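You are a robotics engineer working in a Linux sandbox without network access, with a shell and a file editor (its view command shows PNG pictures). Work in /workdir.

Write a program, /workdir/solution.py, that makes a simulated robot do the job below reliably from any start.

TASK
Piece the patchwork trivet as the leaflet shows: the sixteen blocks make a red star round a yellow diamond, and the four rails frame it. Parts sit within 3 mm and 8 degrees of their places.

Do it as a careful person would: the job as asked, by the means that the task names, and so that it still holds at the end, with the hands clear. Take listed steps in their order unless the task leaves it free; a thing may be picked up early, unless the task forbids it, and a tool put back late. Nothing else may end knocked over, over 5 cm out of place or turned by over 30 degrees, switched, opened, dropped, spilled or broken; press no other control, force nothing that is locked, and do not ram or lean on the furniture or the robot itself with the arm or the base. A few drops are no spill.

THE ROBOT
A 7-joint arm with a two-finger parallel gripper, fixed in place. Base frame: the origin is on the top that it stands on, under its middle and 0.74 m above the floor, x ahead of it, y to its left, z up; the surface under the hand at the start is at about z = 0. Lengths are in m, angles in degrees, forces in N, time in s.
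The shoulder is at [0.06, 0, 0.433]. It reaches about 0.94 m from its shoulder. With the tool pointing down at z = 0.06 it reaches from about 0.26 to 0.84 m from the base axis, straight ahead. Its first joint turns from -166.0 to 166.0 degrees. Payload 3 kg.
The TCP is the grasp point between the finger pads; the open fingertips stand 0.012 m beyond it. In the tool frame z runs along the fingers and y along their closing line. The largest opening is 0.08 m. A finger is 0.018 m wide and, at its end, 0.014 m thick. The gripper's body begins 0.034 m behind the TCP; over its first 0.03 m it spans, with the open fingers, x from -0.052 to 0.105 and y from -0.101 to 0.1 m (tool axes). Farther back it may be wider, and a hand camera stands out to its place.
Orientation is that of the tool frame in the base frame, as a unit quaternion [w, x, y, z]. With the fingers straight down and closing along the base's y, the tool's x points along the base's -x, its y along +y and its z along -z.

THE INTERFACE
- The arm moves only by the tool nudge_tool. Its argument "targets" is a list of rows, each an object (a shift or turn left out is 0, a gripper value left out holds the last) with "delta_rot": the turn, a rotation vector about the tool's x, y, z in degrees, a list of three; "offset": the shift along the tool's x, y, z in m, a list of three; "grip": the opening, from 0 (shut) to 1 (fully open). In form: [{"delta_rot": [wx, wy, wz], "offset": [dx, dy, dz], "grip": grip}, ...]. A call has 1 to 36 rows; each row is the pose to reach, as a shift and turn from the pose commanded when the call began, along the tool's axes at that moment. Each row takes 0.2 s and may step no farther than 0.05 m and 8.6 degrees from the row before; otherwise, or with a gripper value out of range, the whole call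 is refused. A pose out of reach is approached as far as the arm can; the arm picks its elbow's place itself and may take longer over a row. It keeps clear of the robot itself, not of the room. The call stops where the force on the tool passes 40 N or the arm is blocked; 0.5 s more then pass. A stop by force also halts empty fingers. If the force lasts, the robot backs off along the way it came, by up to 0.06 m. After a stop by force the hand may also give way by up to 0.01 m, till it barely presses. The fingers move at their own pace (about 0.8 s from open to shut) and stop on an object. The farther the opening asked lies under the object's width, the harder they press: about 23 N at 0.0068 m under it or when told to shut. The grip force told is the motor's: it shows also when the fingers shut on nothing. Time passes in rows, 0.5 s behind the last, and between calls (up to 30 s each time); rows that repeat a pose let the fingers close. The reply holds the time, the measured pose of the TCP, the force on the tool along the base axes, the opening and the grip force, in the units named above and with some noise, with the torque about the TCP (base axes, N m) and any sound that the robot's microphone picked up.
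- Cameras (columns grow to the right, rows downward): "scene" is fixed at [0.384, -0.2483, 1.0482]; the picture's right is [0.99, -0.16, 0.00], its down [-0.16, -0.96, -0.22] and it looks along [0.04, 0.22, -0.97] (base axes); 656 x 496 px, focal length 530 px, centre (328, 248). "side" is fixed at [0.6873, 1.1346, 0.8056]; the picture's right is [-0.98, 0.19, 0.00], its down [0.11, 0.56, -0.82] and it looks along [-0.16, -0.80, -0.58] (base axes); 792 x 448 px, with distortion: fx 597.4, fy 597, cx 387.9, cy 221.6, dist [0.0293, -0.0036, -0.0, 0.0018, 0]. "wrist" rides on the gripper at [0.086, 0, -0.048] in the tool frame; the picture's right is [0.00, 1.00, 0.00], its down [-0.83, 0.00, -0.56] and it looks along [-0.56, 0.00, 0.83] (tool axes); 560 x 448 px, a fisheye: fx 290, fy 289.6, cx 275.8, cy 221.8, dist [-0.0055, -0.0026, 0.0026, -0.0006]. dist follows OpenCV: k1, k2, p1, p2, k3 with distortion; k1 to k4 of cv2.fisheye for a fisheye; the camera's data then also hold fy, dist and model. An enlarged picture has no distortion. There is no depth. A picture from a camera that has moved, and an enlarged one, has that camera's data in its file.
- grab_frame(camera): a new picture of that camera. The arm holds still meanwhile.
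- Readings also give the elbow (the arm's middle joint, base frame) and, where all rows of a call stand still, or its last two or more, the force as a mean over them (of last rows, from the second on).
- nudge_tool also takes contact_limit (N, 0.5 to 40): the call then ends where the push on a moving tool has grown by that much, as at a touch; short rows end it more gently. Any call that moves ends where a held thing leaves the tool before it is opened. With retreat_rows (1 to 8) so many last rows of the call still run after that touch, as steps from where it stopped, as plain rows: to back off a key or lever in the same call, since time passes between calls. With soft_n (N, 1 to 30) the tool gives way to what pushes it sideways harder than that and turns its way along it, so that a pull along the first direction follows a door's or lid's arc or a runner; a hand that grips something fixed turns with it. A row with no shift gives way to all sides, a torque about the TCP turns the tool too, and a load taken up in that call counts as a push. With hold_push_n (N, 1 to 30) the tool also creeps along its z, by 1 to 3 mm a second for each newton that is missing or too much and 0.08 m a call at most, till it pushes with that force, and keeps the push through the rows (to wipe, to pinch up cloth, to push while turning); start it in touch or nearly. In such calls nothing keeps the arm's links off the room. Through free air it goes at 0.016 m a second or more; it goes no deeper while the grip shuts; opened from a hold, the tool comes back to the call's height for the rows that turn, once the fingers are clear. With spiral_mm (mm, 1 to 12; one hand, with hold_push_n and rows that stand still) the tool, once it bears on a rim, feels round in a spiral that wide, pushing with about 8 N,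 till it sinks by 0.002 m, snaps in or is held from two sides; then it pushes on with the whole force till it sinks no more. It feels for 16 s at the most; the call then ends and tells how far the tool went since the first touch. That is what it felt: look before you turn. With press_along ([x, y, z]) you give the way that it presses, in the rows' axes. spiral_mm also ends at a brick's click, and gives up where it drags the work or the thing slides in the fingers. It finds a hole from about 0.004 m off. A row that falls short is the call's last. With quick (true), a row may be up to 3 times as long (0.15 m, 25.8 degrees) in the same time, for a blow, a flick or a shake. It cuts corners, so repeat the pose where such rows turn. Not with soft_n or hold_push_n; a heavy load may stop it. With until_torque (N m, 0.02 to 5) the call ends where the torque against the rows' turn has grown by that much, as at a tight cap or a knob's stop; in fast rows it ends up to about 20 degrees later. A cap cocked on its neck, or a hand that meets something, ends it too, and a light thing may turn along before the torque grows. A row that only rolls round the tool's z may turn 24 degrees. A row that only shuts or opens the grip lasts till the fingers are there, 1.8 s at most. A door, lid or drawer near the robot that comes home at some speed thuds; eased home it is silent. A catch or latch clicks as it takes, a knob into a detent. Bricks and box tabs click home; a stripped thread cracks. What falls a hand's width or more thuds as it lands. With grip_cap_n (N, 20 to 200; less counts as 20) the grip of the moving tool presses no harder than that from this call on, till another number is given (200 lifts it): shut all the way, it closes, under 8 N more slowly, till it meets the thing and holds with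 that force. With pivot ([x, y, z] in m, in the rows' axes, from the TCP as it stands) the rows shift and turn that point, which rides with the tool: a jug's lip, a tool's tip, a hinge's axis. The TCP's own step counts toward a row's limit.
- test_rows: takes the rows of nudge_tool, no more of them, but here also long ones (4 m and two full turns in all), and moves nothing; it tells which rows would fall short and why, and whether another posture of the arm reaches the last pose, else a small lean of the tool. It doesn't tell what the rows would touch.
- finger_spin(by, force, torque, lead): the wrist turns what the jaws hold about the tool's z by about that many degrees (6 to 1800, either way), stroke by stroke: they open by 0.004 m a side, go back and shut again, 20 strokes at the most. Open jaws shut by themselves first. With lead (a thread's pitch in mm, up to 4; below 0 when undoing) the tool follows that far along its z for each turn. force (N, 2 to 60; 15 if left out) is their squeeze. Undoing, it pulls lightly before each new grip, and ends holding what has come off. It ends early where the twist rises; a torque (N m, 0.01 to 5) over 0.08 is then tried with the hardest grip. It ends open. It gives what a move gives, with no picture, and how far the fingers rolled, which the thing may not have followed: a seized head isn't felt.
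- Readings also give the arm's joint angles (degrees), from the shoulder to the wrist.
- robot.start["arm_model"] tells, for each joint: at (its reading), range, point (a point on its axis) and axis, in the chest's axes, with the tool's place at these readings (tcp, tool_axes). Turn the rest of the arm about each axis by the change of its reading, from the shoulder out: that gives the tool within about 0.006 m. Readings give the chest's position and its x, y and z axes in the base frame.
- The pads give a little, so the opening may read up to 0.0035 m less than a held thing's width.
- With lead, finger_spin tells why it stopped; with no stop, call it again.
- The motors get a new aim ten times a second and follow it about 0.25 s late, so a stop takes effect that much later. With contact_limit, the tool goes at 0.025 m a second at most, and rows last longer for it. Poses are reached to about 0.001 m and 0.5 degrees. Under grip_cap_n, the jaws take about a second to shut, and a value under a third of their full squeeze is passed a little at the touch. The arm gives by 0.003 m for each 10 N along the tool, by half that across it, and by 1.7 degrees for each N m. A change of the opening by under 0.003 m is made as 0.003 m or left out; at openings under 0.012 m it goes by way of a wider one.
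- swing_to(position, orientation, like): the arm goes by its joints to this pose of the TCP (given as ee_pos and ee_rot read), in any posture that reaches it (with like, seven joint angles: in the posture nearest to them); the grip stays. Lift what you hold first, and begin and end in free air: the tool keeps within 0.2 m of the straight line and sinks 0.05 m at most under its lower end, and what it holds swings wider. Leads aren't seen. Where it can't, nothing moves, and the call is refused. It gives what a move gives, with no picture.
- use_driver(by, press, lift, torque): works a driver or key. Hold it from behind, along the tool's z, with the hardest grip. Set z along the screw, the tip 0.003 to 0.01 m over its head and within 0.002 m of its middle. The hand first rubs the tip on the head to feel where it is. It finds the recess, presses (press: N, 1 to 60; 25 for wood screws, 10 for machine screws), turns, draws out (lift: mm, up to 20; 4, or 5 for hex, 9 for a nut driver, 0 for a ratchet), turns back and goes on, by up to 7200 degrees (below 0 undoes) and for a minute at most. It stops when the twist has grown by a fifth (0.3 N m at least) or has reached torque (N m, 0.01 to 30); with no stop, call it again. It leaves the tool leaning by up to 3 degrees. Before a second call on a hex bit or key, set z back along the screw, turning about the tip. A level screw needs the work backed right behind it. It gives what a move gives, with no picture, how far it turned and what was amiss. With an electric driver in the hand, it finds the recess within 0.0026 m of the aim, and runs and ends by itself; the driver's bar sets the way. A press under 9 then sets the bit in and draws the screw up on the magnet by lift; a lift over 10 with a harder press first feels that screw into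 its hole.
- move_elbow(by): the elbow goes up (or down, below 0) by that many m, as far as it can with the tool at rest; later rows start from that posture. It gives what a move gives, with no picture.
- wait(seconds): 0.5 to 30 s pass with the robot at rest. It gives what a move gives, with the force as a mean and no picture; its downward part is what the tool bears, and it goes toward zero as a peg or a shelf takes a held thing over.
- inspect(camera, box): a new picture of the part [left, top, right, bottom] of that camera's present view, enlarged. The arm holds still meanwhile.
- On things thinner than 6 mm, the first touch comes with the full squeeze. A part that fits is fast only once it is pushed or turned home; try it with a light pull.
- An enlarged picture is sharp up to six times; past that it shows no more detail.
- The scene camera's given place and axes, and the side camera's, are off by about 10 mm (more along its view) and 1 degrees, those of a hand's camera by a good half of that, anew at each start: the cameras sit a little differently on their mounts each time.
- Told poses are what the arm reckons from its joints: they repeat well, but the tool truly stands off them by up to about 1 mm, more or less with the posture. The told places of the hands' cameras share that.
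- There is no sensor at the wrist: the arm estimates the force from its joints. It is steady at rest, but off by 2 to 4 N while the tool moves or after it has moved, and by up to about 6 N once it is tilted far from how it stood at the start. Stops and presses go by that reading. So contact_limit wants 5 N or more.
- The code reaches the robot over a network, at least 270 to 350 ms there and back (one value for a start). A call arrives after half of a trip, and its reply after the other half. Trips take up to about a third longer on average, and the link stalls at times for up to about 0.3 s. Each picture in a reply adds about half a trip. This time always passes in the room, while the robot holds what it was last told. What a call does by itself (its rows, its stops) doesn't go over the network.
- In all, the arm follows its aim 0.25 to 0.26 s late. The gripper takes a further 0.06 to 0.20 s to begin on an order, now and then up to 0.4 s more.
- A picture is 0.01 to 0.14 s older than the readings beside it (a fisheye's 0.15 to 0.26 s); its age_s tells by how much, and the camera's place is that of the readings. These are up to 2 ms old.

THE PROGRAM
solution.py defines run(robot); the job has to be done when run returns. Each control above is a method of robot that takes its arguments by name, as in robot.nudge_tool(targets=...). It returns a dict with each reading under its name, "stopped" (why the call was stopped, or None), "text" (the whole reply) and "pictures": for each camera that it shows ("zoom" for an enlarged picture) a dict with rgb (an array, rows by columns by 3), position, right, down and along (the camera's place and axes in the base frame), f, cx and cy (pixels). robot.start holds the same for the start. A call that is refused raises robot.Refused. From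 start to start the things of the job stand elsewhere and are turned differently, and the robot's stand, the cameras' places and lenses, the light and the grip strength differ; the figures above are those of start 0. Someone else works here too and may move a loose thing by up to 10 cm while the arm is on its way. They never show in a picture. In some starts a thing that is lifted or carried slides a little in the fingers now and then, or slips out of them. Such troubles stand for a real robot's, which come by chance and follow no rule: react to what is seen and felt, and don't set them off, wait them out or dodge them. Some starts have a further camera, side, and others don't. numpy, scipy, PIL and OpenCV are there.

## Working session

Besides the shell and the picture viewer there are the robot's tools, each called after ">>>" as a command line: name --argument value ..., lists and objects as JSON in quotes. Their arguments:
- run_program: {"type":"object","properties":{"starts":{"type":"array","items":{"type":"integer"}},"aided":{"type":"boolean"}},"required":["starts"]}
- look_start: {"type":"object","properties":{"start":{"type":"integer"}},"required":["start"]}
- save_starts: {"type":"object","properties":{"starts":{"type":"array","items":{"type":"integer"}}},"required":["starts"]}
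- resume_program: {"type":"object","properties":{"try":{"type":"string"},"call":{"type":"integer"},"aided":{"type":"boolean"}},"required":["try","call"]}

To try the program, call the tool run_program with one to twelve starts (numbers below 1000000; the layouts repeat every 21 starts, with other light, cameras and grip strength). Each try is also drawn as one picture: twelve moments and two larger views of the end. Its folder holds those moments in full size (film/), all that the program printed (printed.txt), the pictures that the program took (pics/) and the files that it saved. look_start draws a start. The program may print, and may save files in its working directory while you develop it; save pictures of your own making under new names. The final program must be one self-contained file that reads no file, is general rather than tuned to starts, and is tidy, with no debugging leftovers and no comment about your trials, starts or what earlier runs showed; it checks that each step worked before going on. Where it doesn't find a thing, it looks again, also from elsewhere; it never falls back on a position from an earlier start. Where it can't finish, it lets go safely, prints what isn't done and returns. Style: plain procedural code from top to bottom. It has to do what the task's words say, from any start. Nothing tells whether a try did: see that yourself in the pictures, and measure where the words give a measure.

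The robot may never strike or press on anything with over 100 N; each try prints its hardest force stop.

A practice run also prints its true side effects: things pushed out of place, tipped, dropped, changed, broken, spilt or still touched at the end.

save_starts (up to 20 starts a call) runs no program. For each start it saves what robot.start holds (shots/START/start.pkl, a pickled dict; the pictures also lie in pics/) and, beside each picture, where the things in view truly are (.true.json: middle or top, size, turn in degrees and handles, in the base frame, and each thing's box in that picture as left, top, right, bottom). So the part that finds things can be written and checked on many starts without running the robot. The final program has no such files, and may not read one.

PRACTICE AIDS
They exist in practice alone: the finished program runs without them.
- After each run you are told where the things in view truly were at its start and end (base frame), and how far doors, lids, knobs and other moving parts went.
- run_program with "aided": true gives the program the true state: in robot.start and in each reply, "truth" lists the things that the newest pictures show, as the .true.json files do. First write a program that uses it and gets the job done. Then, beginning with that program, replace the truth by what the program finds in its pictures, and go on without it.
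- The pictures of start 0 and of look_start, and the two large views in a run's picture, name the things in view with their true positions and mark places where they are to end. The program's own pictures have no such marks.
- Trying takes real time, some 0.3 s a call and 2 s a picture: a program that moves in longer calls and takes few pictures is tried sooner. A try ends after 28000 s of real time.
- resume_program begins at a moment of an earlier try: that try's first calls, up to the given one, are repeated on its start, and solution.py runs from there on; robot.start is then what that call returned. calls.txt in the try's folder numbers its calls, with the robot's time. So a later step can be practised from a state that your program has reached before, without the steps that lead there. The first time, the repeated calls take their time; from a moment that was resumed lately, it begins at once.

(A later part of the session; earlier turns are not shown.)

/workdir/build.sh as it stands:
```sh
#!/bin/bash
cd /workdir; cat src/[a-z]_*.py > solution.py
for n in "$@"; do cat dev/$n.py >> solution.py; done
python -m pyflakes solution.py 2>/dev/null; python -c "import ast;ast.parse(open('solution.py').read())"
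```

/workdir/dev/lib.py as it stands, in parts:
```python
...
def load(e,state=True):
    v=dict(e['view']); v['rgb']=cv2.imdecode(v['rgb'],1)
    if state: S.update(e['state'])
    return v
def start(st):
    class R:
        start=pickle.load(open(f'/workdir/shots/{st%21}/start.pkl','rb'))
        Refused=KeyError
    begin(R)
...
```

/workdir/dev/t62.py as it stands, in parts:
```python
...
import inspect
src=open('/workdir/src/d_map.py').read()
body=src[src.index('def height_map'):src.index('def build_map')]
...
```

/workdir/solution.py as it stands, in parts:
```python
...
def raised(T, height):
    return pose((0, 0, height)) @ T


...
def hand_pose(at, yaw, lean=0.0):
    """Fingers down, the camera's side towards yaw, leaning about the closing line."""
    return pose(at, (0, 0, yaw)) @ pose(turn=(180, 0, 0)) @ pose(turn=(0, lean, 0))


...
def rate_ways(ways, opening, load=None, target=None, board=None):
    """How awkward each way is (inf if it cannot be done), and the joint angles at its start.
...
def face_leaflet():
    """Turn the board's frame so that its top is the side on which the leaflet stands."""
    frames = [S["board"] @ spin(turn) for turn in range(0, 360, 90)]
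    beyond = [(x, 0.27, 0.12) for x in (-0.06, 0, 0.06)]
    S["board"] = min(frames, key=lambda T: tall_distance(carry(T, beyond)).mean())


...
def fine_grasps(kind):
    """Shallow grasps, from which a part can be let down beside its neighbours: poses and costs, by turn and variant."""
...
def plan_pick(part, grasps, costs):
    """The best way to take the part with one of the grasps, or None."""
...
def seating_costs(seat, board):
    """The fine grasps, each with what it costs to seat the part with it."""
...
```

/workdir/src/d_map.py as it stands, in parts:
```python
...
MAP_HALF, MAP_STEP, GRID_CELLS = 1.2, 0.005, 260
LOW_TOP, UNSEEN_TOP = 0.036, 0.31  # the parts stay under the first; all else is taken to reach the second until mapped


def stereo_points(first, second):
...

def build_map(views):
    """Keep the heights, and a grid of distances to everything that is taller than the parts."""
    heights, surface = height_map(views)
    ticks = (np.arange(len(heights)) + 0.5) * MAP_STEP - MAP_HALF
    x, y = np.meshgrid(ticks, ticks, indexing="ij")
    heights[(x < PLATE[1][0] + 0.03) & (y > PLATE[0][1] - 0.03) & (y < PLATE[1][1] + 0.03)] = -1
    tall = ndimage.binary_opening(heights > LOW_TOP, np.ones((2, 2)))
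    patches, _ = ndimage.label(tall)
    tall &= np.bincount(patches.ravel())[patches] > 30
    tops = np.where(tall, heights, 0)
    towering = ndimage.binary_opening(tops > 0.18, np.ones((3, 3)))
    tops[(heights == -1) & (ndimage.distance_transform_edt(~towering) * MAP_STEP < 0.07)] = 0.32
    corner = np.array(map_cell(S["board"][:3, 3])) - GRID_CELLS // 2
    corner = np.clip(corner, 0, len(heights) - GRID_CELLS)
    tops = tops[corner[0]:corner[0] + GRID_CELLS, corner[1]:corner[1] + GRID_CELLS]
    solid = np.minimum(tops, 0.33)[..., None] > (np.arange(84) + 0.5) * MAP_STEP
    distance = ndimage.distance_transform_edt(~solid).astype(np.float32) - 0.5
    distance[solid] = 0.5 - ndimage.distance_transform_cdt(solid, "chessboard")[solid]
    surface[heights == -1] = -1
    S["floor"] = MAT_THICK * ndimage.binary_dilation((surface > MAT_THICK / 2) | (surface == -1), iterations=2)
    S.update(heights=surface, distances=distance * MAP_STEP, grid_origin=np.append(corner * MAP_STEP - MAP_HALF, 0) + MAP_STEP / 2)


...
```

View /workdir/tmp/h.png

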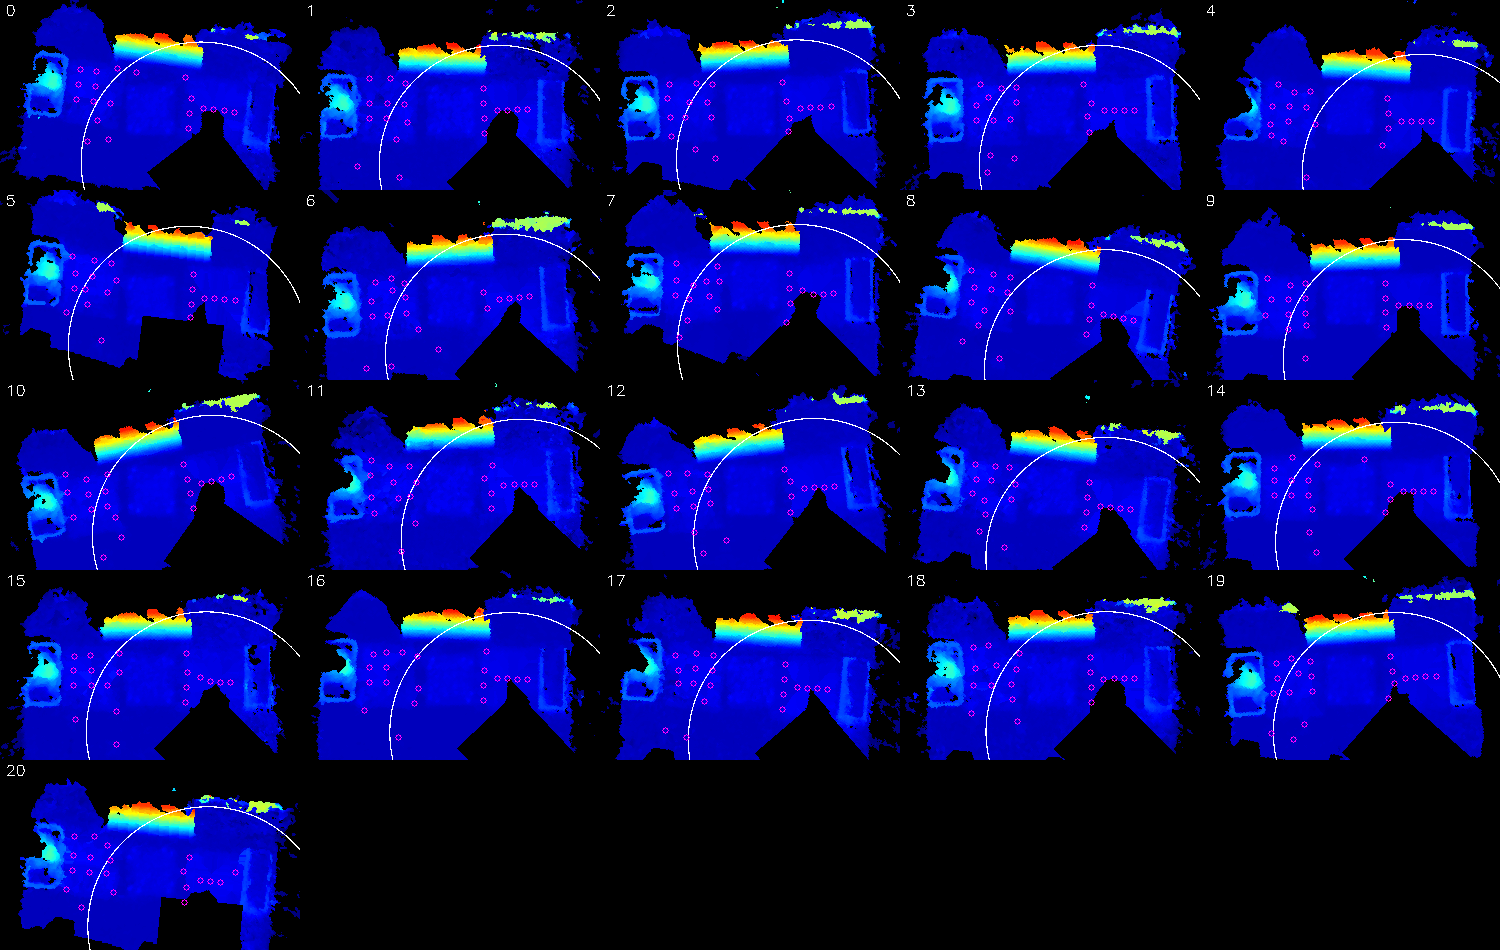

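View /workdir/tmp/h2.png

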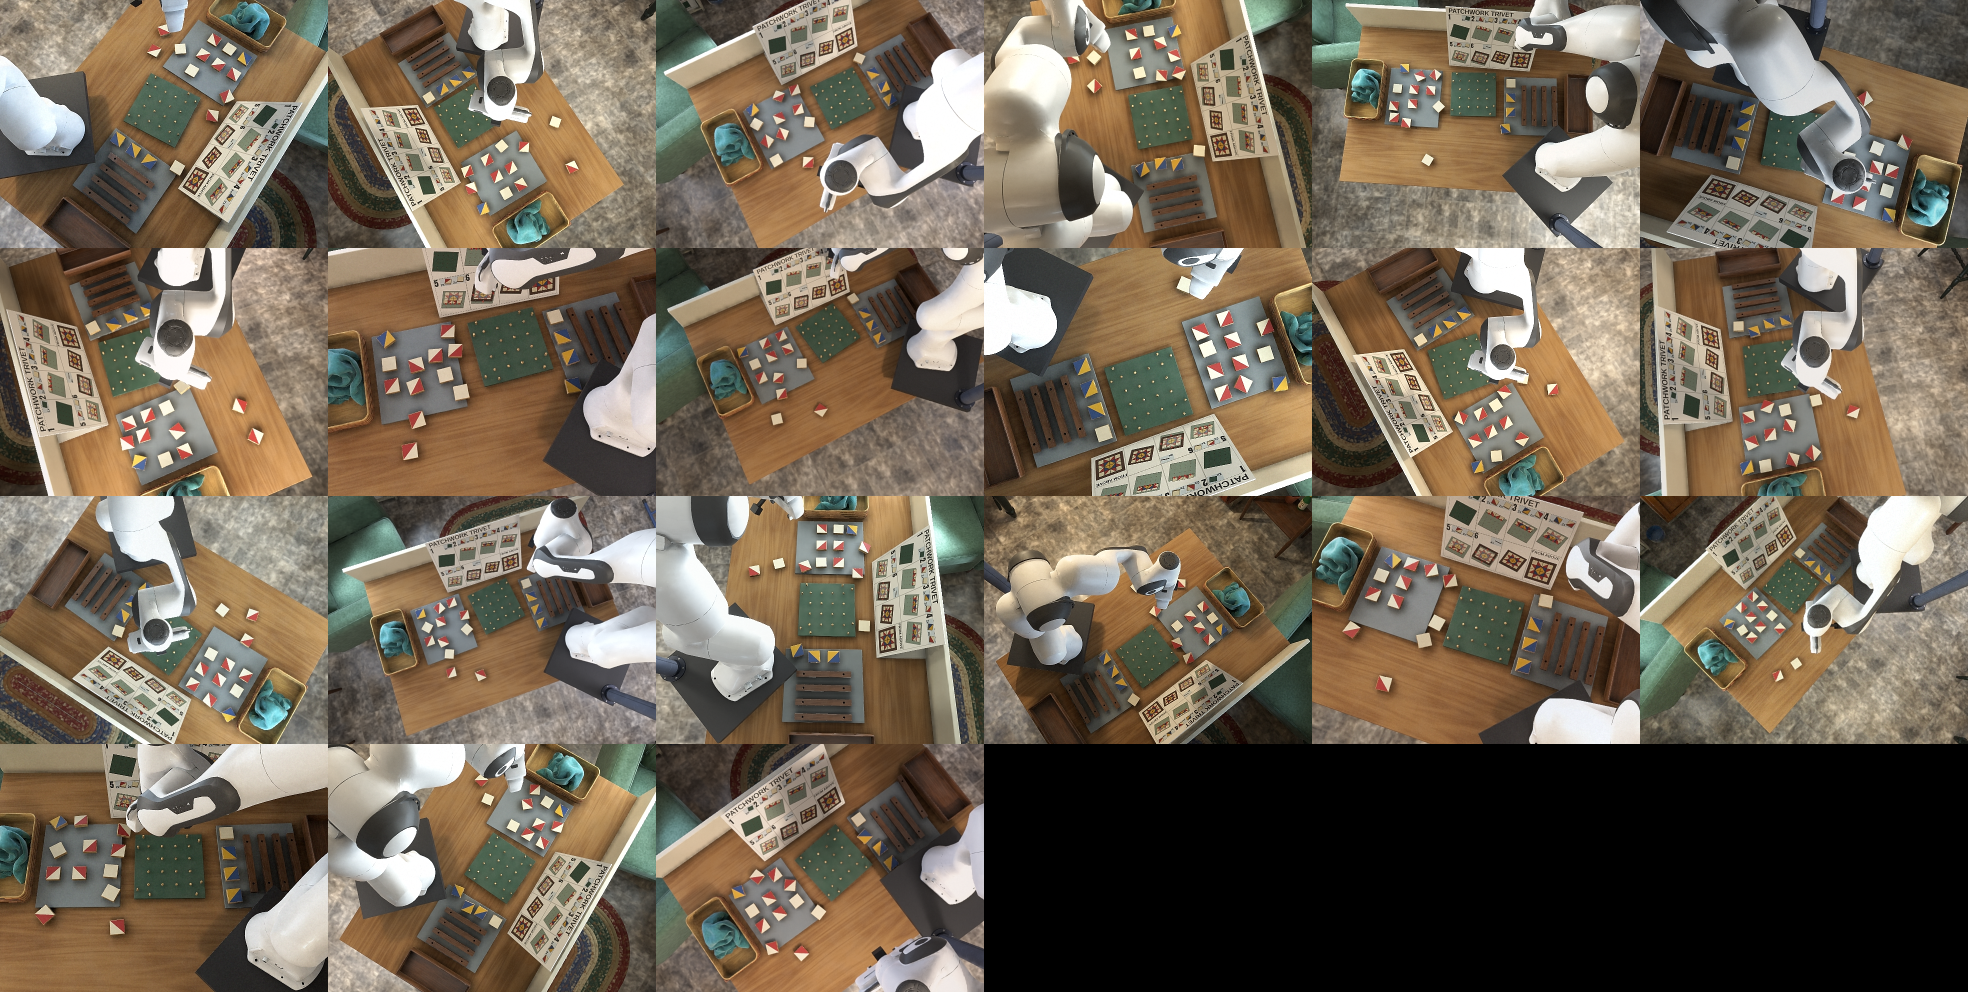

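```bash
cd /workdir && cat > dev/t92.py <<'E'
import pickle, numpy as np, cv2, sys, glob, re
from scipy import ndimage
import importlib.util
spec=importlib.util.spec_from_file_location('s','runs/045_start411/solution.py'); s=importlib.util.module_from_spec(spec); spec.loader.exec_module(s)
best={}
for f in sorted(glob.glob('runs/*/S.pkl')):
    k=int(re.search(r'start(\d+)',f).group(1)); best[k%21]=f
for L in range(21):
    S=pickle.load(open(best[L],'rb'))
    H=S['heights']; t=(np.arange(len(H))+.5)*.005-1.2; x,y=np.meshgrid(t,t,indexing='ij')
    tall=ndimage.binary_opening(H>0.036,np.ones((2,2))); patches,_=ndimage.label(tall)
    tops=np.where(tall,H,0); tow=ndimage.binary_opening(tops>0.18,np.ones((3,3)))
    band=(patches==np.bincount(patches[tow]).argmax())&(np.abs(tops-0.1)<0.03)
    c=np.column_stack([x[band],y[band]]); m=c.mean(0); a=np.linalg.eigh(np.cov(c.T))[1][:,0]; a*=np.sign(a@(m-S['board'][:2,3]))
    d=(x-m[0])*a[0]+(y-m[1])*a[1]; lat=(x-m[0])*a[1]-(y-m[1])*a[0]
    w=(np.abs(tops-0.165)<0.02)&(np.abs(lat)>0.26)&(d>0)
    dp=[(p['at'][:2,3]-m)@a for p in S['parts']]
    print(L,'band %d board %.3f parts max %.3f'%(band.sum(),(S['board'][:2,3]-m)@a,max(dp)),'wall',w.sum(),np.round(np.percentile(d[w],(5,50)),3).tolist() if w.any() else '', 'lat %.2f h %.3f'%(np.median(lat[w]),np.median(tops[w])) if w.any() else '')
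E
python dev/t92.py
```

```text
0 band 665 board -0.281 parts max -0.097 wall 56 [0.14, 0.15] lat 0.45 h 0.162
1 band 610 board -0.227 parts max -0.079 wall 178 [0.137, 0.159] lat 0.47 h 0.156
2 band 629 board -0.250 parts max -0.102 wall 260 [0.135, 0.153] lat 0.54 h 0.156
3 band 646 board -0.231 parts max -0.097 wall 273 [0.143, 0.16] lat 0.51 h 0.159
4 band 633 board -0.202 parts max -0.097 wall 136 [0.153, 0.167] lat 0.49 h 0.157
5 band 634 board -0.274 parts max -0.106 wall 164 [0.145, 0.164] lat -0.32 h 0.158
6 band 566 board -0.221 parts max -0.096 wall 619 [0.112, 0.143] lat 0.45 h 0.156
7 band 637 board -0.281 parts max -0.103 wall 215 [0.16, 0.173] lat 0.50 h 0.158
8 band 621 board -0.207 parts max -0.104 wall 244 [0.145, 0.163] lat 0.52 h 0.155
9 band 650 board -0.197 parts max -0.076 wall 236 [0.141, 0.159] lat 0.50 h 0.158
10 band 590 board -0.225 parts max -0.065 wall 408 [0.099, 0.133] lat 0.52 h 0.162
11 band 641 board -0.253 parts max -0.091 wall 78 [0.143, 0.153] lat 0.49 h 0.159
12 band 670 board -0.218 parts max -0.088 wall 203 [0.158, 0.176] lat 0.57 h 0.158
13 band 613 board -0.202 parts max -0.114 wall 268 [0.116, 0.147] lat 0.53 h 0.162
14 band 635 board -0.251 parts max -0.085 wall 330 [0.14, 0.156] lat 0.50 h 0.154
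15 band 666 board -0.248 parts max -0.115 wall 63 [0.148, 0.162] lat 0.47 h 0.162
16 band 653 board -0.253 parts max -0.106 wall 23 [0.153, 0.16] lat 0.53 h 0.147
17 band 613 board -0.224 parts max -0.110 wall 336 [0.116, 0.141] lat 0.48 h 0.162
18 band 599 board -0.241 parts max -0.064 wall 339 [0.097, 0.136] lat 0.50 h 0.164
19 band 650 board -0.232 parts max -0.108 wall 449 [0.135, 0.159] lat 0.45 h 0.157
20 band 598 board -0.227 parts max -0.088 wall 247 [0.117, 0.147] lat 0.53 h 0.166
```

```bash
cd /workdir && python - <<'E'
p='src/d_map.py'; t=open(p).read()
t=t.replace('''def build_map(views):
''','''def behind_leaflet(cells, slope):
    """Which cells lie beyond the leaflet, given those on its slope. The wall there is too plain to show in the map."""
    middle = cells[slope].mean(0)
    across = np.linalg.eigh(np.cov(cells[slope].T))[1][:, 0]
    return (cells - middle) @ across * np.sign(across @ (middle - S["board"][:2, 3])) > 0.12


def build_map(views):
''')
t=t.replace('''    towering = ndimage.binary_opening(tops > 0.18, np.ones((3, 3)))
''','''    towering = ndimage.binary_opening(tops > 0.18, np.ones((3, 3)))
    slope = (patches == np.bincount(patches[towering], minlength=1).argmax()) & (np.abs(tops - 0.1) < 0.03)
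    if slope.sum() > 300:
        tops = np.maximum(tops, WALL_TOP * behind_leaflet(np.dstack([x, y]), slope))
''')
t=t.replace('''LOW_TOP, UNSEEN_TOP = 0.036, 0.31  # the parts stay under the first; all else is taken to reach the second until mapped
''','''LOW_TOP, UNSEEN_TOP = 0.036, 0.31  # the parts stay under the first; all else is taken to reach the second until mapped
WALL_TOP = 0.175
''')
open(p,'w').write(t)
E
./build.sh; cat src/i_seat.py; sed -n 1,60p dev/shim.py
```

```text
# ---------------------------------------------------------------- room at a seat

def seating_ways(seat, board, grasps):
    """For hand poses in the part's frame: the ways down to where the fingertips just clear the neighbours' tops."""
    ways = []
    for hand in board @ seat["at"] @ grasps:
        depth = board[2, 3] + seat["at"][2, 3] - tip_height(hand)
        ways.append([raised(hand, height) for height in (0.036, 0.022 if seat["kind"] == "rail" else 0.019, depth + 0.0008)])
    return np.array(ways)


def rate_seating(seat, board, grasps):
    load = carry_all(inverse(grasps), part_points(seat["kind"], np.eye(4)))
    return rate_ways(seating_ways(seat, board, grasps), grip_widths(seat["kind"], grasps) + 0.006, load, board=board)


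def seating_costs(seat, board):
    """The fine grasps, each with what it costs to seat the part with it."""
    grasps, costs = fine_grasps(seat["kind"])
    costs = costs + rate_seating(seat, board, grasps.reshape(-1, 4, 4))[0].reshape(costs.shape)
    if len(like_turns(seat["kind"])) > 1:
        costs[:] = costs.min(0)
    return grasps.reshape(-1, 4, 4), costs.ravel()


def plan_slide(shift):
    """The best hand pose for drawing the board along by the two tall pegs at a corner, with its joint angles; or None."""
    pegs = [at for at, size in free_pegs() if size == TALL_PEG]
    hands = [S["board"] @ hand_pose((*(a + b) / 2, TIP + 0.004), np.degrees(np.arctan2(*(a - b)[::-1])) + 90)
             for a, b in itertools.permutations(pegs, 2) if np.linalg.norm(a - b) < 0.05]
    if not hands:
        return None
    ways = np.stack([raised(hands, 0.04), hands], 1)
    awkward, joints = rate_ways(ways, PEG_GRIP + 0.01)
    awkward += rate_ways(pose(shift) @ ways, PEG_GRIP + 0.01, board=pose(shift) @ S["board"])[0]
    best = awkward.argmin()
    return (hands[best], joints[best]) if np.isfinite(awkward[best]) else None


def slide_board(shift, hand, joints):
    """Draw the board along and measure where it got to, as it may turn and lag behind the hand."""
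    set_grip(PEG_GRIP + 0.01)
    travel(raised(hand, 0.04), joints)
    if not board_is_there(look()):
        return find_board_again()
    before = S["board"]
    settle_at(raised(hand, 0.018))
    if not feel(hand, step=0.003) and not set_grip(PEG_GRIP - 0.008) and abs(S["opening"] - PEG_GRIP) < 0.004:
        feel(pose(shift) @ S["hand"], 18, 0.004)
        S["board"] = pose((S["hand"] - hand)[:3, 3] * (1, 1, 0)) @ before
    set_grip(PEG_GRIP + 0.01)
    move(raised(S["hand"], 0.04))
    find_board_again()
    S["slid"] = S["slid"] + (S["board"] - before)[:3, 3]


def make_room(needy):
    """Slide the board if that gives the hand more room at these seats. Returns whether it did.

    It goes over 45 mm in all only where nothing less will do.
    """
    def awkwardness(seat, board):
        return np.clip(seating_costs(seat, board)[1].min() - 2, 0, 20)

    needy = sorted(needy, key=lambda seat: -awkwardness(seat, S["board"]))
    rim = box_points((-BOARD_HALF, -BOARD_HALF, 0), (BOARD_HALF, BOARD_HALF, 0), 0.01)
    best = sum(awkwardness(seat, S["board"]) for seat in needy) - 1, None
    for length, angle in itertools.product((0.015, 0.025, 0.035, 0.044, 0.06, 0.08), range(0, 360, 15)):
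        shift = carry(spin(yaw_of(S["board"]) + angle), (length, 0, 0)) - S["slid"]
        distance, points = np.linalg.norm(shift), carry(pose(shift) @ S["board"], rim)
        room = min(low_distance(points, loose_boxes()).min(), tall_distance(points).min() + 0.003, stand_distance(points).min())
        if distance < 0.005 or room < 0.002:
            continue
        new = np.abs(carry(inverse(S["board as mapped"]), points)[:, :2]).max(1) > BOARD_HALF + 0.02
        cost = 30 * distance + 10 * (length > 0.045) + min((S["heights"][map_cell(points[new])] > MAT_THICK * 0.75).sum() / 4, 3)
        lagging = pose(shift * (1 - 0.003 / distance)) @ S["board"]
        for seat in needy:
            cost += awkwardness(seat, lagging) if cost < best[0] else np.inf
        if cost < best[0] and (plan := plan_slide(shift)):
            best = cost, (shift, *plan)
    if best[1]:
        slide_board(*best[1])
    return bool(best[1])


def room_at(seat):
    """The grasps with which the seat can be filled and their costs, after sliding the board where that is needed."""
    rails = [other for other in S["seats"] if other["kind"] == "rail" and not other["filled"] and other is not seat]
    while seat.setdefault("slides", 0) < 6:
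        if all(seating_costs(other, S["board"])[1].min() < 4 for other in [seat] + rails * (seat["kind"] == "rail")):
            break
        seat["slides"] += 1
        if not make_room([seat] + rails):
            break
    return seating_costs(seat, S["board"])


# ---------------------------------------------------------------- choosing a part

def easiest(parts, grasps, costs, limit):
    """The part that is easiest to take, if any costs less than the limit."""
    best = None
    for part in parts:
        plan = plan_pick(part, grasps, costs)
        if plan and plan["cost"] < limit:
            best, limit = part, plan["cost"] - 0.3
        if limit < 1:
            break
    return best


def clear_the_way():
    """Move a part that lies on the board, a fallen rail, or a part by the robot's stand that the growing trivet would wall in."""
    for part in sorted(S["parts"], key=lambda part: radius_of(part["at"][:3, 3])):
        cramped = radius_of(part["at"][:3, 3]) < 0.2 and part.get("tries", 0) < 2
        if cramped:
            part["tries"] = part.get("tries", 0) + 1
            grasps, costs = fine_grasps(part["kind"])
            cramped = not easiest([part], grasps.reshape(-1, 4, 4), costs.ravel(), 3)
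        if (cramped or over_board(part["kind"], part["at"]) or part["kind"] == "rail" and has_fallen(part)) and move_out(part):
            return True
    return False


def fetch(seat):
    """Take a part for the seat. One that cannot be taken suitably is first moved to where it can."""
    kind = seat["kind"]
    grasps, costs = room_at(seat)
    if not np.isfinite(costs.min()):
        raise RuntimeError("the hand has no room at the seat")
    if not any_loose(kind):
        search_everywhere(kind)
    parts = sorted((part for part in S["parts"] if part["kind"] == kind), key=lambda part: apart(part["at"], S["board"]))
    costs = np.where(costs < costs.min() + 2.6, costs - costs.min(), np.inf)
    part = easiest(parts, grasps, costs, 5)
    if part:
        pick(part, grasps, costs)
        return
    parts += [part for part in S["parts"] if part["kind"] in UNNAMED]
    crowd = [other for other in S["parts"] if any(0 < apart(other["at"], part["at"]) < 0.08 for part in parts)]
    if not any(move_out(part) for part in parts + crowd):
        for part in parts:
            forget(part)
        S["discount"] = min(S["discount"] + 0.004, 0.008)  # the map errs on the high side, and a grasp ends in a guarded move
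        raise RuntimeError("no such part can be reached" if parts else "no such part is to be seen")


# ---------------------------------------------------------------- seating a part

def plan_seating(seat):
    """The best way to seat the part as it is held, and the joint angles at its start; None if there is none."""
    grasps = np.array([spin(turn) @ inverse(S["held"]["at"]) for turn in like_turns(seat["kind"])])
    awkward, joints = rate_seating(seat, S["board"], grasps)
    ways = seating_ways(seat, S["board"], grasps)
    best = (awkward + detour(ways[:, 0], joints)).argmin()
    if np.isfinite(awkward[best]):
        return ways[best], joints[best]
    S["shunned"].extend(ways[:, 0])  # so that the next try takes another grasp
    return None


def settle_at(hand):
    """Move to the pose and correct what is left over."""
    for attempt in range(4):
        stopped = move(hand)
        if stopped:
            raise RuntimeError(stopped)
        if apart(S["hand"], hand) < 0.0005 and abs(wrap(yaw_of(S["hand"]) - yaw_of(hand))) < 0.3:
            return


def sink_swaying(height, radius):
    """Let the hand down to this height in small circles, so that a part finds its pegs."""
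    shares = np.linspace(0, 1, 36)[1:]
    sway = radius * np.interp(shares, (0, 0.1, 0.75, 0.95), (0, 1, 1, 0)) * np.exp(10j * np.pi * shares)
    drop = (height - S["hand"][2, 3]) * shares
    return move(*(pose(shift) @ S["hand"] for shift in zip(sway.real, sway.imag, drop)), contact_limit=12)


def slide_in(seat, low):
    """Let a block down just beside its seat and slide it up to its neighbours, which sets a twisted one straight.

    Returns whether something stopped it.
    """
    steps = [(other["at"] - seat["at"])[:3, 3] for other in S["seats"][:16] if other["filled"]]
    towards = sum((step for step in steps if np.linalg.norm(step) < 1.1 * PITCH), np.zeros(3))
    aside, over_peg = pose(-0.1 * S["board"][:3, :3] @ towards), raised(low, -0.011)
    settle_at(aside @ low)
    return feel(aside @ over_peg, 8, 0.003) or feel(over_peg, 8)


def lower_onto_seat(seat):
    """Carry the part over its seat, measure both from there and let it down. Returns whether it got there."""
    looked, unmoved, misses = False, False, 0
    for attempt in range(10):
        plan = plan_seating(seat)
        if plan is None:
            return False
        (hover, low, deepest), joints = plan
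        if not nearly_at(hover):
            travel(hover, joints)
            looked = False
        if not looked:
            if not measure_grip():
                return False
            looked = board_is_there(look()) or unmoved
            if not looked:
                before = S["board"]
                find_board_again()
                unmoved = np.allclose(carry(before, seat["at"][:3, 3]), carry(S["board"], seat["at"][:3, 3]), atol=0.001)
            continue
        settle_at(low)
        if seat["kind"] == "rail" or misses == 2:
            stopped = sink_swaying(deepest[2, 3], 0.0015)
        else:
            stopped = misses and slide_in(seat, low) or feel(raised(S["hand"], deepest[2, 3] - S["hand"][2, 3]), 8, 0.003)
        if not stopped or S["hand"][2, 3] < deepest[2, 3] + 0.001:
            return True
        move(hover)
        looked, misses = False, misses + 1
        if misses == 3:
            break
    return False


def press_home(seat):
    """Press on the part with the shut fingers; the height of the touch tells whether it is seated.

    One that has caught on its peg or on a neighbour is rubbed round until it drops.
    """
    top = S["level"] + seat["at"][2, 3]
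    set_grip(0)
    feel(raised(S["hand"], top + 0.005 - tip_height(S["hand"])), step=0.005)
    height = touch_down(top - 0.005, 9)
    for radius in (0.003, 0.005):
        if height is not None and top + 0.0015 < height < top + 0.009:
            sink_swaying(S["hand"][2, 3] - 0.002, radius)
            move(raised(S["hand"], 0.005))
            height = touch_down(top - 0.005, 9)
    move(raised(S["hand"], 0.05))
    return height is not None and abs(height - top) < 0.0015


def go_above(seat):
    """Bring the empty hand to where it can press on the seat's part alone. Returns whether it got there."""
    grasps, costs = seating_costs(seat, S["board"])
    return go_to_best(seating_ways(seat, S["board"], pose((0, 0.005 * (seat["kind"] == "rail"), 0)) @ grasps)[:, 0], costs)


def fell_into(seat):
    """Sort out the parts that seem to lie on the board. Returns whether one lay over this seat and is now pressed home."""
    if any(over_board(part["kind"], part["at"]) for part in S["parts"]):
        find_board_again()
    for part in S["parts"]:
        if "eye" in part and is_seated(part):
            forget(part)
        elif lies_at(seat, part) and seat.setdefault("presses", 0) < 3:
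            seat["presses"] += 1
            forget(part)  # it must not count as a thing in the hand's way
            if go_above(seat) and press_home(seat):
                return True
            look_again_for(part)
            break
    return False


def let_go(seat):
    """Let the part drop home. Returns whether it sits there."""
    set_grip(2 * half_size(seat["kind"])[1] + 0.007)
    S["held"] = None
    move(raised(S["hand"], 0.018))
    return press_home(seat)


def recover():
    """After trouble: get the hand up and empty, and look for a part that it has lost."""
    note(S["robot"].wait(seconds=0.5))
    if S["held"] and not holding():
        kind, S["held"] = S["held"]["kind"], None
        S["falls"].append(S["hand"][:3, 3])
        return search_near(S["falls"][-1], kind)
    rise_clear()
    if S["held"]:
        measure_grip()
        set_aside()
        find_board_again()


def try_to_fill(seat):
    """One step towards filling the seat. Returns whether its part now sits there."""
    if fell_into(seat):
        return True
    if clear_the_way():
        return False
    above = part_points(seat["kind"], raised(S["board"] @ seat["at"], 0.01))
    for part in S["parts"]:
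        if box_distance(above, *box_of(part["kind"], part["at"])).min() < -0.002:
            look_again_for(part)
            raise RuntimeError("a loose part lies in the way")
    fetch(seat)
    if not S["held"]:
        return False
    if holding_edgewise():
        lay_flat()
        return False
    if lower_onto_seat(seat) and let_go(seat):
        return True
    if S["held"]:
        set_aside()
    find_board_again()
    search_near((S["board"] @ seat["at"])[:3, 3], seat["kind"])
    return False


def fill(seat):
    """Bring a part to the seat, trying again after whatever goes wrong."""
    troubles, troubled = 0, False
    for attempt in range(24):
        try:
            if troubled or S["held"]:
                troubled = False
                recover()
            seat["filled"] = try_to_fill(seat)
        except Exception as trouble:
            print(f"Trouble with a {seat['kind']} part: {trouble}")
            troubles, troubled = troubles + 1, True
        if seat["filled"] or troubles > 5:
            break
    S.update(shunned=[], moved=[], discount=0.0)


# ---------------------------------------------------------------- the job

def shows_part(view, seat):
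    at = S["board"] @ seat["at"]
    if seat["kind"] == "rail":
        colour = colour_at(view, at, np.array([(x, 0, 0) for x in np.linspace(-0.06, 0.06, 9)]))
        return colour is not None and ratio(colour, 0, 1) > 0.03
    kind, seen = name_block(view, at)
    return kind == seat["kind"] and np.allclose(seen, at)


def check_trivet():
    """Look the trivet over, and feel where the pictures leave a doubt. A seat that fails counts as empty again."""
    doubtful, views = [seat for seat in S["seats"] if seat["filled"]], []
    for attempt in range(3):
        view = view_from_above(S["board"][:3, 3], 0.24, 0.16, views)
        if view is None or not board_is_there(view):
            find_board_again()
            continue
        views.append(view)
        doubtful = [seat for seat in doubtful if not shows_part(view, seat)]
        if not doubtful:
            return
    for seat in doubtful:
        if go_above(seat):
            seat["filled"] = press_home(seat)


def fill_all(wanted):
    """Fill the seats in their order, and go over them again while the check finds one empty. Returns whether all are filled."""
    for attempt in range(3):
        for seat in wanted:
            if not seat["filled"]:
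                fill(seat)
        if S["held"]:
            recover()
        check_trivet()
        if all(seat["filled"] for seat in wanted):
            return True
    return False


def withdraw():
    """Put down whatever is still held, and take the hand up."""
    loaded, S["held"] = S["held"] and holding(), None
    if loaded:
        feel(raised(S["hand"], 0.003 - tip_height(S["hand"])), step=0.004)
        set_grip(S["opening"] + 0.012)
    move(raised(S["hand"], max(0.0, 0.14 - S["hand"][2, 3])))


def run(robot):
    begin(robot)
    try:
        survey()
        if fill_all(S["seats"][:16]):
            fill_all(S["seats"])
    except Exception as trouble:
        print(f"Giving up: {trouble}")
    withdraw()
    missing = [f"{number} ({seat['kind']})" for number, seat in enumerate(S["seats"], 1) if not seat["filled"]]
    print("Not done: no part at seats " + ", ".join(missing) if missing else "The trivet is pieced.")


# ---- development shim
import pickle as _pk, time as _tm, traceback as _tb
np.set_printoptions(precision=1, suppress=True, linewidth=170)
_OUT = open('out.txt', 'w'); _LOG = []; _T0 = _tm.time()
def say(*a): print('%4.0f|%5.0f' % (_tm.time() - _T0, S.get('clock', 0)), *a, file=_OUT, flush=True)
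def _p(T): return '(%.1f %.1f %.1f y%.1f t%.1f)' % (*(T[:3, 3] * 1000), yaw_of(T), tilt_of(T))
_note, _look, _travel = note, look, travel
def note(reply):
    r = _note(reply); S['clock'] = reply['clock']; S['force'] = reply['ft_force']
    if r and 'by as much as was asked' not in r: say('STOPPED', r[:200], _p(S['hand']), reply['ft_force'])
    if reply.get('sound'): say('SOUND', reply['sound'])
    return r
def _state():
    import copy
    return copy.deepcopy({k: S[k] for k in ('mount', 'level', 'seats', 'parts', 'held', 'board', 'calibrated', 'joints', 'hand', 'opening', 'shift') if k in S})
def look(*a):
    v = _look(*a); v['n'] = len(_LOG)
    _LOG.append(None)
    with open('views.pkl', 'ab') as f:
        _pk.dump(dict(view={k: (cv2.imencode('.png', x)[1] if k == 'rgb' else x) for k, x in v.items()}, args=a, state=_state(), by=_tb.extract_stack()[-2].name), f)
    return v
def travel(goal, joints):
    t = _tm.time()
    try: _travel(goal, joints)
    except Exception as e:
        say('travel failed', e, _p(goal), joints.round()); raise
    if np.abs(S['joints'] - joints).max() > 15: say('posture differs', joints.round(), S['joints'].round())
def _wrap(name, before=None, after=None):
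    f = globals()[name]
    def g(*a, **k):
        if before: say(name, before(*a, **k))
        try: r = f(*a, **k)
        except Exception as e:
            say(name, 'raised', repr(e)[:300]); raise
        if after: say(name, '->', after(r, *a, **k))
        return r
    globals()[name] = g
def _g(T): return '(%.1f %.1f %.1f r%s)' % (*(T[:3, 3] * 1000), rotation_of(pose(turn=(180, 0, 0)) @ T).round(1))
def _parts(): return ' '.join(p['kind'][:2] + '(%.0f %.0f %.0f)' % tuple(p['at'][:3, 3] * 1000) for p in S['parts'])
def _dump(name):
    import copy
    _pk.dump({k: v for k, v in S.items() if k != 'robot'}, open(name, 'wb'))
_wrap('survey', None, lambda r: (_dump('S.pkl'), _p(S['board']), '%.4f' % S['level'], len(S['parts']), _parts())[1:])
_wrap('fill', lambda s: ('=========', [x is s for x in S['seats']].index(True), s['kind']))
_wrap('pick', lambda p, *a: (p['kind'], _p(p['at'])), lambda r, *a: (r, round(S['opening'], 4), _p(S['hand']), S['held'] and _g(S['held']['at'])))
_wrap('look_at_part', None, lambda r, p: (r, 'v%d' % (len(_LOG) - 1), _p(p['at']), '%.2f' % p['doubt']))
_wrap('measure_grip', lambda: _g(S['held']['at']), lambda r: (bool(r), 'v%d' % (len(_LOG) - 1), _g(S['held']['at'])))
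_wrap('close_on', None, lambda r, p, plan: (r, _p(p['at'])))
_wrap('turn_over', lambda: '')
_wrap('grip_gently', None, lambda r, w: (bool(r), round(S['opening'], 4)))
_wrap('move_out', lambda p: (p['kind'], _p(p['at'])))
_wrap('board_is_there', None, lambda r, v: (r, 'v%d' % v['n'], _p(S['board'])))
_wrap('lower_onto_seat', None, lambda r, s: (r, _p(S['hand']), S['held'] and _p(inverse(S['board'] @ s['at']) @ S['hand'] @ S['held']['at'])))
_wrap('touch_down', None, lambda r, *a: r and round(r * 1000, 1))
_wrap('let_go', None, lambda r, s: (r, 'v%d' % (len(_LOG) - 1)) if not r or s['kind']=='rail' else r)
_wrap('swing')
_wrap('sink_swaying', lambda h, r: (round(h * 1000, 1), r), lambda r, *a: (r and 'MISS', _p(S['hand']), S['force']))
_wrap('solve_mount', None, lambda r, *a: (len(a[0]), round(r[2] * 1000, 2)))
```

```bash
cd /workdir && cat > dev/t93.py <<'E'
import pickle, numpy as np, cv2, sys, glob, re
import importlib.util
def load(p):
    spec=importlib.util.spec_from_file_location('s',p); s=importlib.util.module_from_spec(spec); spec.loader.exec_module(s); return s
s=load('solution.py')
best={}
for f in sorted(glob.glob('runs/*/S.pkl')):
    k=int(re.search(r'start(\d+)',f).group(1)); best[k%21]=f
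def build(S,wall):
    s.S.clear(); s.S.update(S); s.S.setdefault('discount',0.0); s.S['shunned']=[]
    s.height_map=lambda v:(S['heights'].copy(),S['heights'].copy()); s.WALL_TOP=wall; s.build_map(None)
E=pickle.load(open('runs/045_start411/Send.pkl','rb'))
for wall in (0,0.175):
    build(E,wall)
    h=s.hand_pose((0.3555,-0.3755,0.0647),119.9,50.1)
    print('411',wall,s.rate_ways(np.array([[s.raised(h,0.02),h]]),0.0)[0])
for L in range(21):
    S=pickle.load(open(best[L],'rb')); res=[]
    for wall in (0,0.175):
        build(S,wall); c=[]
        for p in S['parts']:
            g,k=s.fine_grasps(p['kind']); pl=s.plan_pick(p,g.reshape(-1,4,4),k.ravel()); c.append(pl['cost'] if pl else 99)
        for seat in S['seats'][:4]+S['seats'][16:]: c.append(min(99,s.seating_costs(seat,S['board'])[1].min()))
        B=s.S['board']; s.face_leaflet(); assert np.allclose(B,s.S['board'])
        res.append(c)
    d=np.array(res[1])-res[0]
    print(L,'max change %.2f'%np.abs(d).max(),flush=True)
E
time python dev/t93.py
```

```text
411 0 [0.08279533]
411 0.175 [inf]
0 max change 0.00
1 max change 0.00
2 max change 0.00
3 max change 0.00
4 max change 0.00
5 max change 0.00
6 max change 0.00
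7 max change 0.00
8 max change 0.00
9 max change 0.00
10 max change 0.00
11 max change 0.00
12 max change 0.00
13 max change 0.00
14 max change 0.00
15 max change 0.00
16 max change 0.00
17 max change 0.00
18 max change 0.00
19 max change 0.00
20 max change 0.00
real	3m45.658s
user	3m35.715s
sys	0m9.345s
```

```bash
cd /workdir && ./build.sh && python dev/unused.py; grep -nE "open\(|pickle|truth|say\(" solution.py; rm -rf src_046; cp -r src src_046; cp solution.py dev/solution_046.py; wc -l solution.py; cat dev/measure.py | head -60; cat dev/lastpics.py
```

```text
unused top ['run']
block_model unused local {'T'}
move UNDEFINED {'step'}
Counter({'hand': 61, 'board': 54, 'held': 33, 'parts': 17, 'opening': 17, 'level': 16, 'seats': 13, 'robot': 10, 'heights': 7, 'shunned': 7, 'arm': 5, 'discount': 4, 'shift': 4, 'joints': 4, 'falls': 3, 'slid': 3, 'mount': 2, 'floor': 2, 'distances': 2, 'board as mapped': 2, 'drags': 2, 'moved': 2, 'grid_origin': 1, 'calibrated': 1, 'lens': 1})
longest lines [147, 145, 143, 141, 139, 139, 138, 135, 135, 134]
['            print(f"Trouble with a {seat[\'kind\']} part: {trouble}")', '        print(f"Giving up: {trouble}")', '    print("Not done: no part at seats " + ", ".join(missing) if missing else "The trivet is pieced.")']
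2370 solution.py
import numpy as np
# true end places as reported by run_program (mm, degrees): board, then the 15 listed blocks
D = """315 421 43 52 409 139 -128 490 18 -128 353 66 52 517 55 -129 361 3 -128 389 39 -38 417 75 -128 462 -18 -38 482 84 52 454 47 142 425 11 52 397 -26 142 324 30 142 446 112 -38 381 103 142
316 425 -20 -135 425 79 -135 490 13 45 392 45 135 426 -117 -135 360 -53 -135 424 13 -135 393 -20 -45 457 46 -45 393 -85 135 459 -19 135 425 -53 46 458 -84 -44 523 -20 -134 491 -52 -135 360 12 45
317 396 -26 -137 400 72 -48 425 -92 -48 366 40 133 493 -31 132 332 10 43 363 -25 -48 398 7 -137 431 38 -48 463 4 42 428 -27 133 394 -59 43 361 -89 133 391 -123 -138 459 -61 -138 329 -56 -138
318 425 -9 -134 426 -106 46 361 -42 -133 392 56 135 523 -8 -133 394 -75 136 458 -9 136 424 24 -134 490 25 46 457 57 -44 393 -9 -45 425 -42 46 458 -74 -43 328 -10 135 491 -41 -134 359 23 45
319 520 77 -131 423 71 139 457 39 -132 452 105 49 618 83 139 583 113 49 523 44 49 488 75 -41 548 144 -41 492 9 139 553 79 139 518 109 -131 557 13 -41 526 -21 139 587 48 -132 484 139 139
320 267 240 -173 207 162 -82 298 174 -172 253 168 -82 327 317 -82 196 253 -173 241 260 -82 247 214 7 236 305 8 281 311 98 287 266 -173 293 220 97 338 225 7 344 181 -173 333 271 -83 202 208 97
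321 434 -9 -45 337 -9 133 467 55 -45 402 -75 135 434 88 -135 370 23 43 402 -9 -46 435 23 -136 499 23 45 467 -74 -45 468 -9 135 435 -41 44 402 56 135 435 -107 -45 500 -42 -135 370 -42 -135
322 407 -22 -132 309 -27 -42 343 -58 -132 371 41 138 402 76 -132 470 14 48 375 -23 -42 405 11 -132 436 45 -42 377 -88 137 439 -20 138 409 -54 48 443 -85 -42 504 -17 -132 473 -51 -132 340 7 48
323 480 38 147 459 133 56 434 95 147 409 56 58 575 58 -33 462 -33 147 487 5 58 448 30 -32 499 108 -33 537 83 57 512 45 147 473 70 -123 551 20 -123 501 -57 -123 526 -20 -33 424 -8 -122
324 443 14 -132 346 9 138 408 77 137 376 44 48 448 -84 -132 478 -51 -42 442 46 -132 411 12 -41 380 -22 -133 473 80 -43 476 15 138 445 -19 48 414 -53 138 540 18 139 509 -16 -132 506 50 47
325 441 -8 35 344 9 125 500 -52 -145 420 62 124 424 -105 125 371 -29 -145 447 24 -145 409 -3 -55 485 51 -55 398 -66 125 435 -40 35 473 -14 125 461 -78 -55 537 -25 -146 511 12 35 382 35 35
326 483 61 -137 385 64 134 453 128 133 419 96 44 581 58 -137 518 124 -47 482 28 43 450 62 -47 550 91 43 448 -3 133 516 60 134 484 93 -137 513 -6 -48 486 159 43 546 26 -137 417 31 -136
327 436 19 131 339 26 131 369 -9 -140 408 87 130 429 -78 -139 474 81 -49 439 52 -139 404 21 -49 399 -44 131 503 47 41 469 17 131 434 -13 41 464 -48 -49 533 12 131 499 -18 -139 374 56 41
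328 481 33 -123 386 12 147 499 104 -33 410 51 58 576 54 -123 526 -24 -33 473 65 -123 449 26 -33 425 -13 -124 537 79 57 512 41 148 488 1 57 463 -38 147 502 -63 147 552 15 -123 434 90 148
329 403 -21 -135 306 -22 135 338 11 44 370 44 135 404 -119 135 338 -55 -135 403 11 -135 371 -22 -46 371 -86 135 435 43 -45 436 -21 135 404 -54 45 468 -54 -134 501 -21 -45 468 12 45 436 -87 -45
330 438 14 -135 341 13 -44 373 47 45 405 79 135 536 14 -134 471 79 -44 406 14 -45 438 46 -134 504 46 45 405 -51 135 471 14 136 438 -19 46 503 -18 -135 438 -84 45 373 -19 -135 471 -51 -45
331 454 35 -43 357 32 137 391 0 -134 419 98 138 552 38 47 484 101 -43 456 2 47 421 34 -43 518 69 48 424 -32 137 487 36 137 453 67 -133 521 5 -133 451 132 136 489 -29 -43 388 66 47
332 477 41 -130 380 33 141 515 -21 -40 409 68 51 486 -56 140 416 3 -130 480 9 50 446 39 -40 504 109 -40 539 80 50 510 44 140 475 73 -130 451 -26 141 574 50 -130 545 14 -130 439 103 140
333 438 14 -135 341 14 -45 503 46 45 373 -19 -135 536 14 46 373 47 46 439 47 -135 405 14 -45 471 80 -45 406 -51 135 471 14 135 438 -19 45 471 -51 -44 438 111 135 503 -19 -135 405 79 136
334 397 -42 42 299 -37 -47 367 25 133 333 -6 43 494 -46 -137 433 21 -47 365 -40 -48 399 -9 -138 362 -105 133 464 -12 42 429 -43 133 395 -74 42 426 -108 -48 392 -139 133 461 -77 -137 331 -71 -137
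335 309 321 -82 251 244 -81 238 334 -173 296 249 -82 230 380 -83 276 387 8 283 341 -82 289 295 8 341 257 -172 322 393 99 329 347 -172 335 302 98 381 309 9 367 400 -82 374 354 -82 244 289 98"""
kinds = "c r r c r b b r r b b r c r r".split()
for line in D.splitlines():
    v = np.array(line.split(), float); n, b, P = int(v[0]), v[1:4], v[4:].reshape(15, 3)
    a = np.radians(b[2]); L = (P[:, :2] - b[:2]) @ np.array([[np.cos(a), -np.sin(a)], [np.sin(a), np.cos(a)]])
    cell = np.floor(L / 46) + .5; err = np.linalg.norm(L - cell * 46, axis=1)
    rim = np.abs(cell) > 1
    want = np.where(rim.all(1), 'c', np.where(rim.any(1), 'r', 'b'))
    corner = np.sign(cell) * np.where(rim, -1, 1)
    turn = P[:, 2] - b[2] - (np.degrees(np.arctan2(corner[:, 1], corner[:, 0])) - 45)
    off = {k: set(np.round(turn[want == k] / 90).astype(int) % 4) for k in 'rb'}
    print(n, 'worst %.1f mm %.0f deg' % (err.max(), np.abs((turn + 45) % 90 - 45).max()), 'kinds ok', list(want) == kinds, 'distinct', len(set(map(tuple, cell))) == 15, 'same turn rule', [len(x) == 1 for x in off.values()])
import sys, glob, os, cv2, numpy as np
out, dirs = sys.argv[1], sys.argv[2:]
tiles = []
for d in dirs:
    pics = sorted(glob.glob(d + '/pics/*_zoom.png'), key=lambda p: int(os.path.basename(p).split('_')[0]))
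    im = cv2.imread(pics[-1]); h, w = im.shape[:2]; s = 520 / max(h, w)
    im = cv2.resize(im, None, fx=s, fy=s, interpolation=cv2.INTER_AREA)
    t = np.zeros((520, 520, 3), np.uint8); t[:im.shape[0], :im.shape[1]] = im[:520, :520]
    cv2.putText(t, os.path.basename(d) + ' ' + os.path.basename(pics[-1]), (5, 20), 0, .6, (0, 255, 255), 2)
    tiles.append(t)
while len(tiles) % 3: tiles.append(0 * tiles[0])
cv2.imwrite(out, np.vstack([np.hstack(tiles[i:i + 3]) for i in range(0, len(tiles), 3)]))
```

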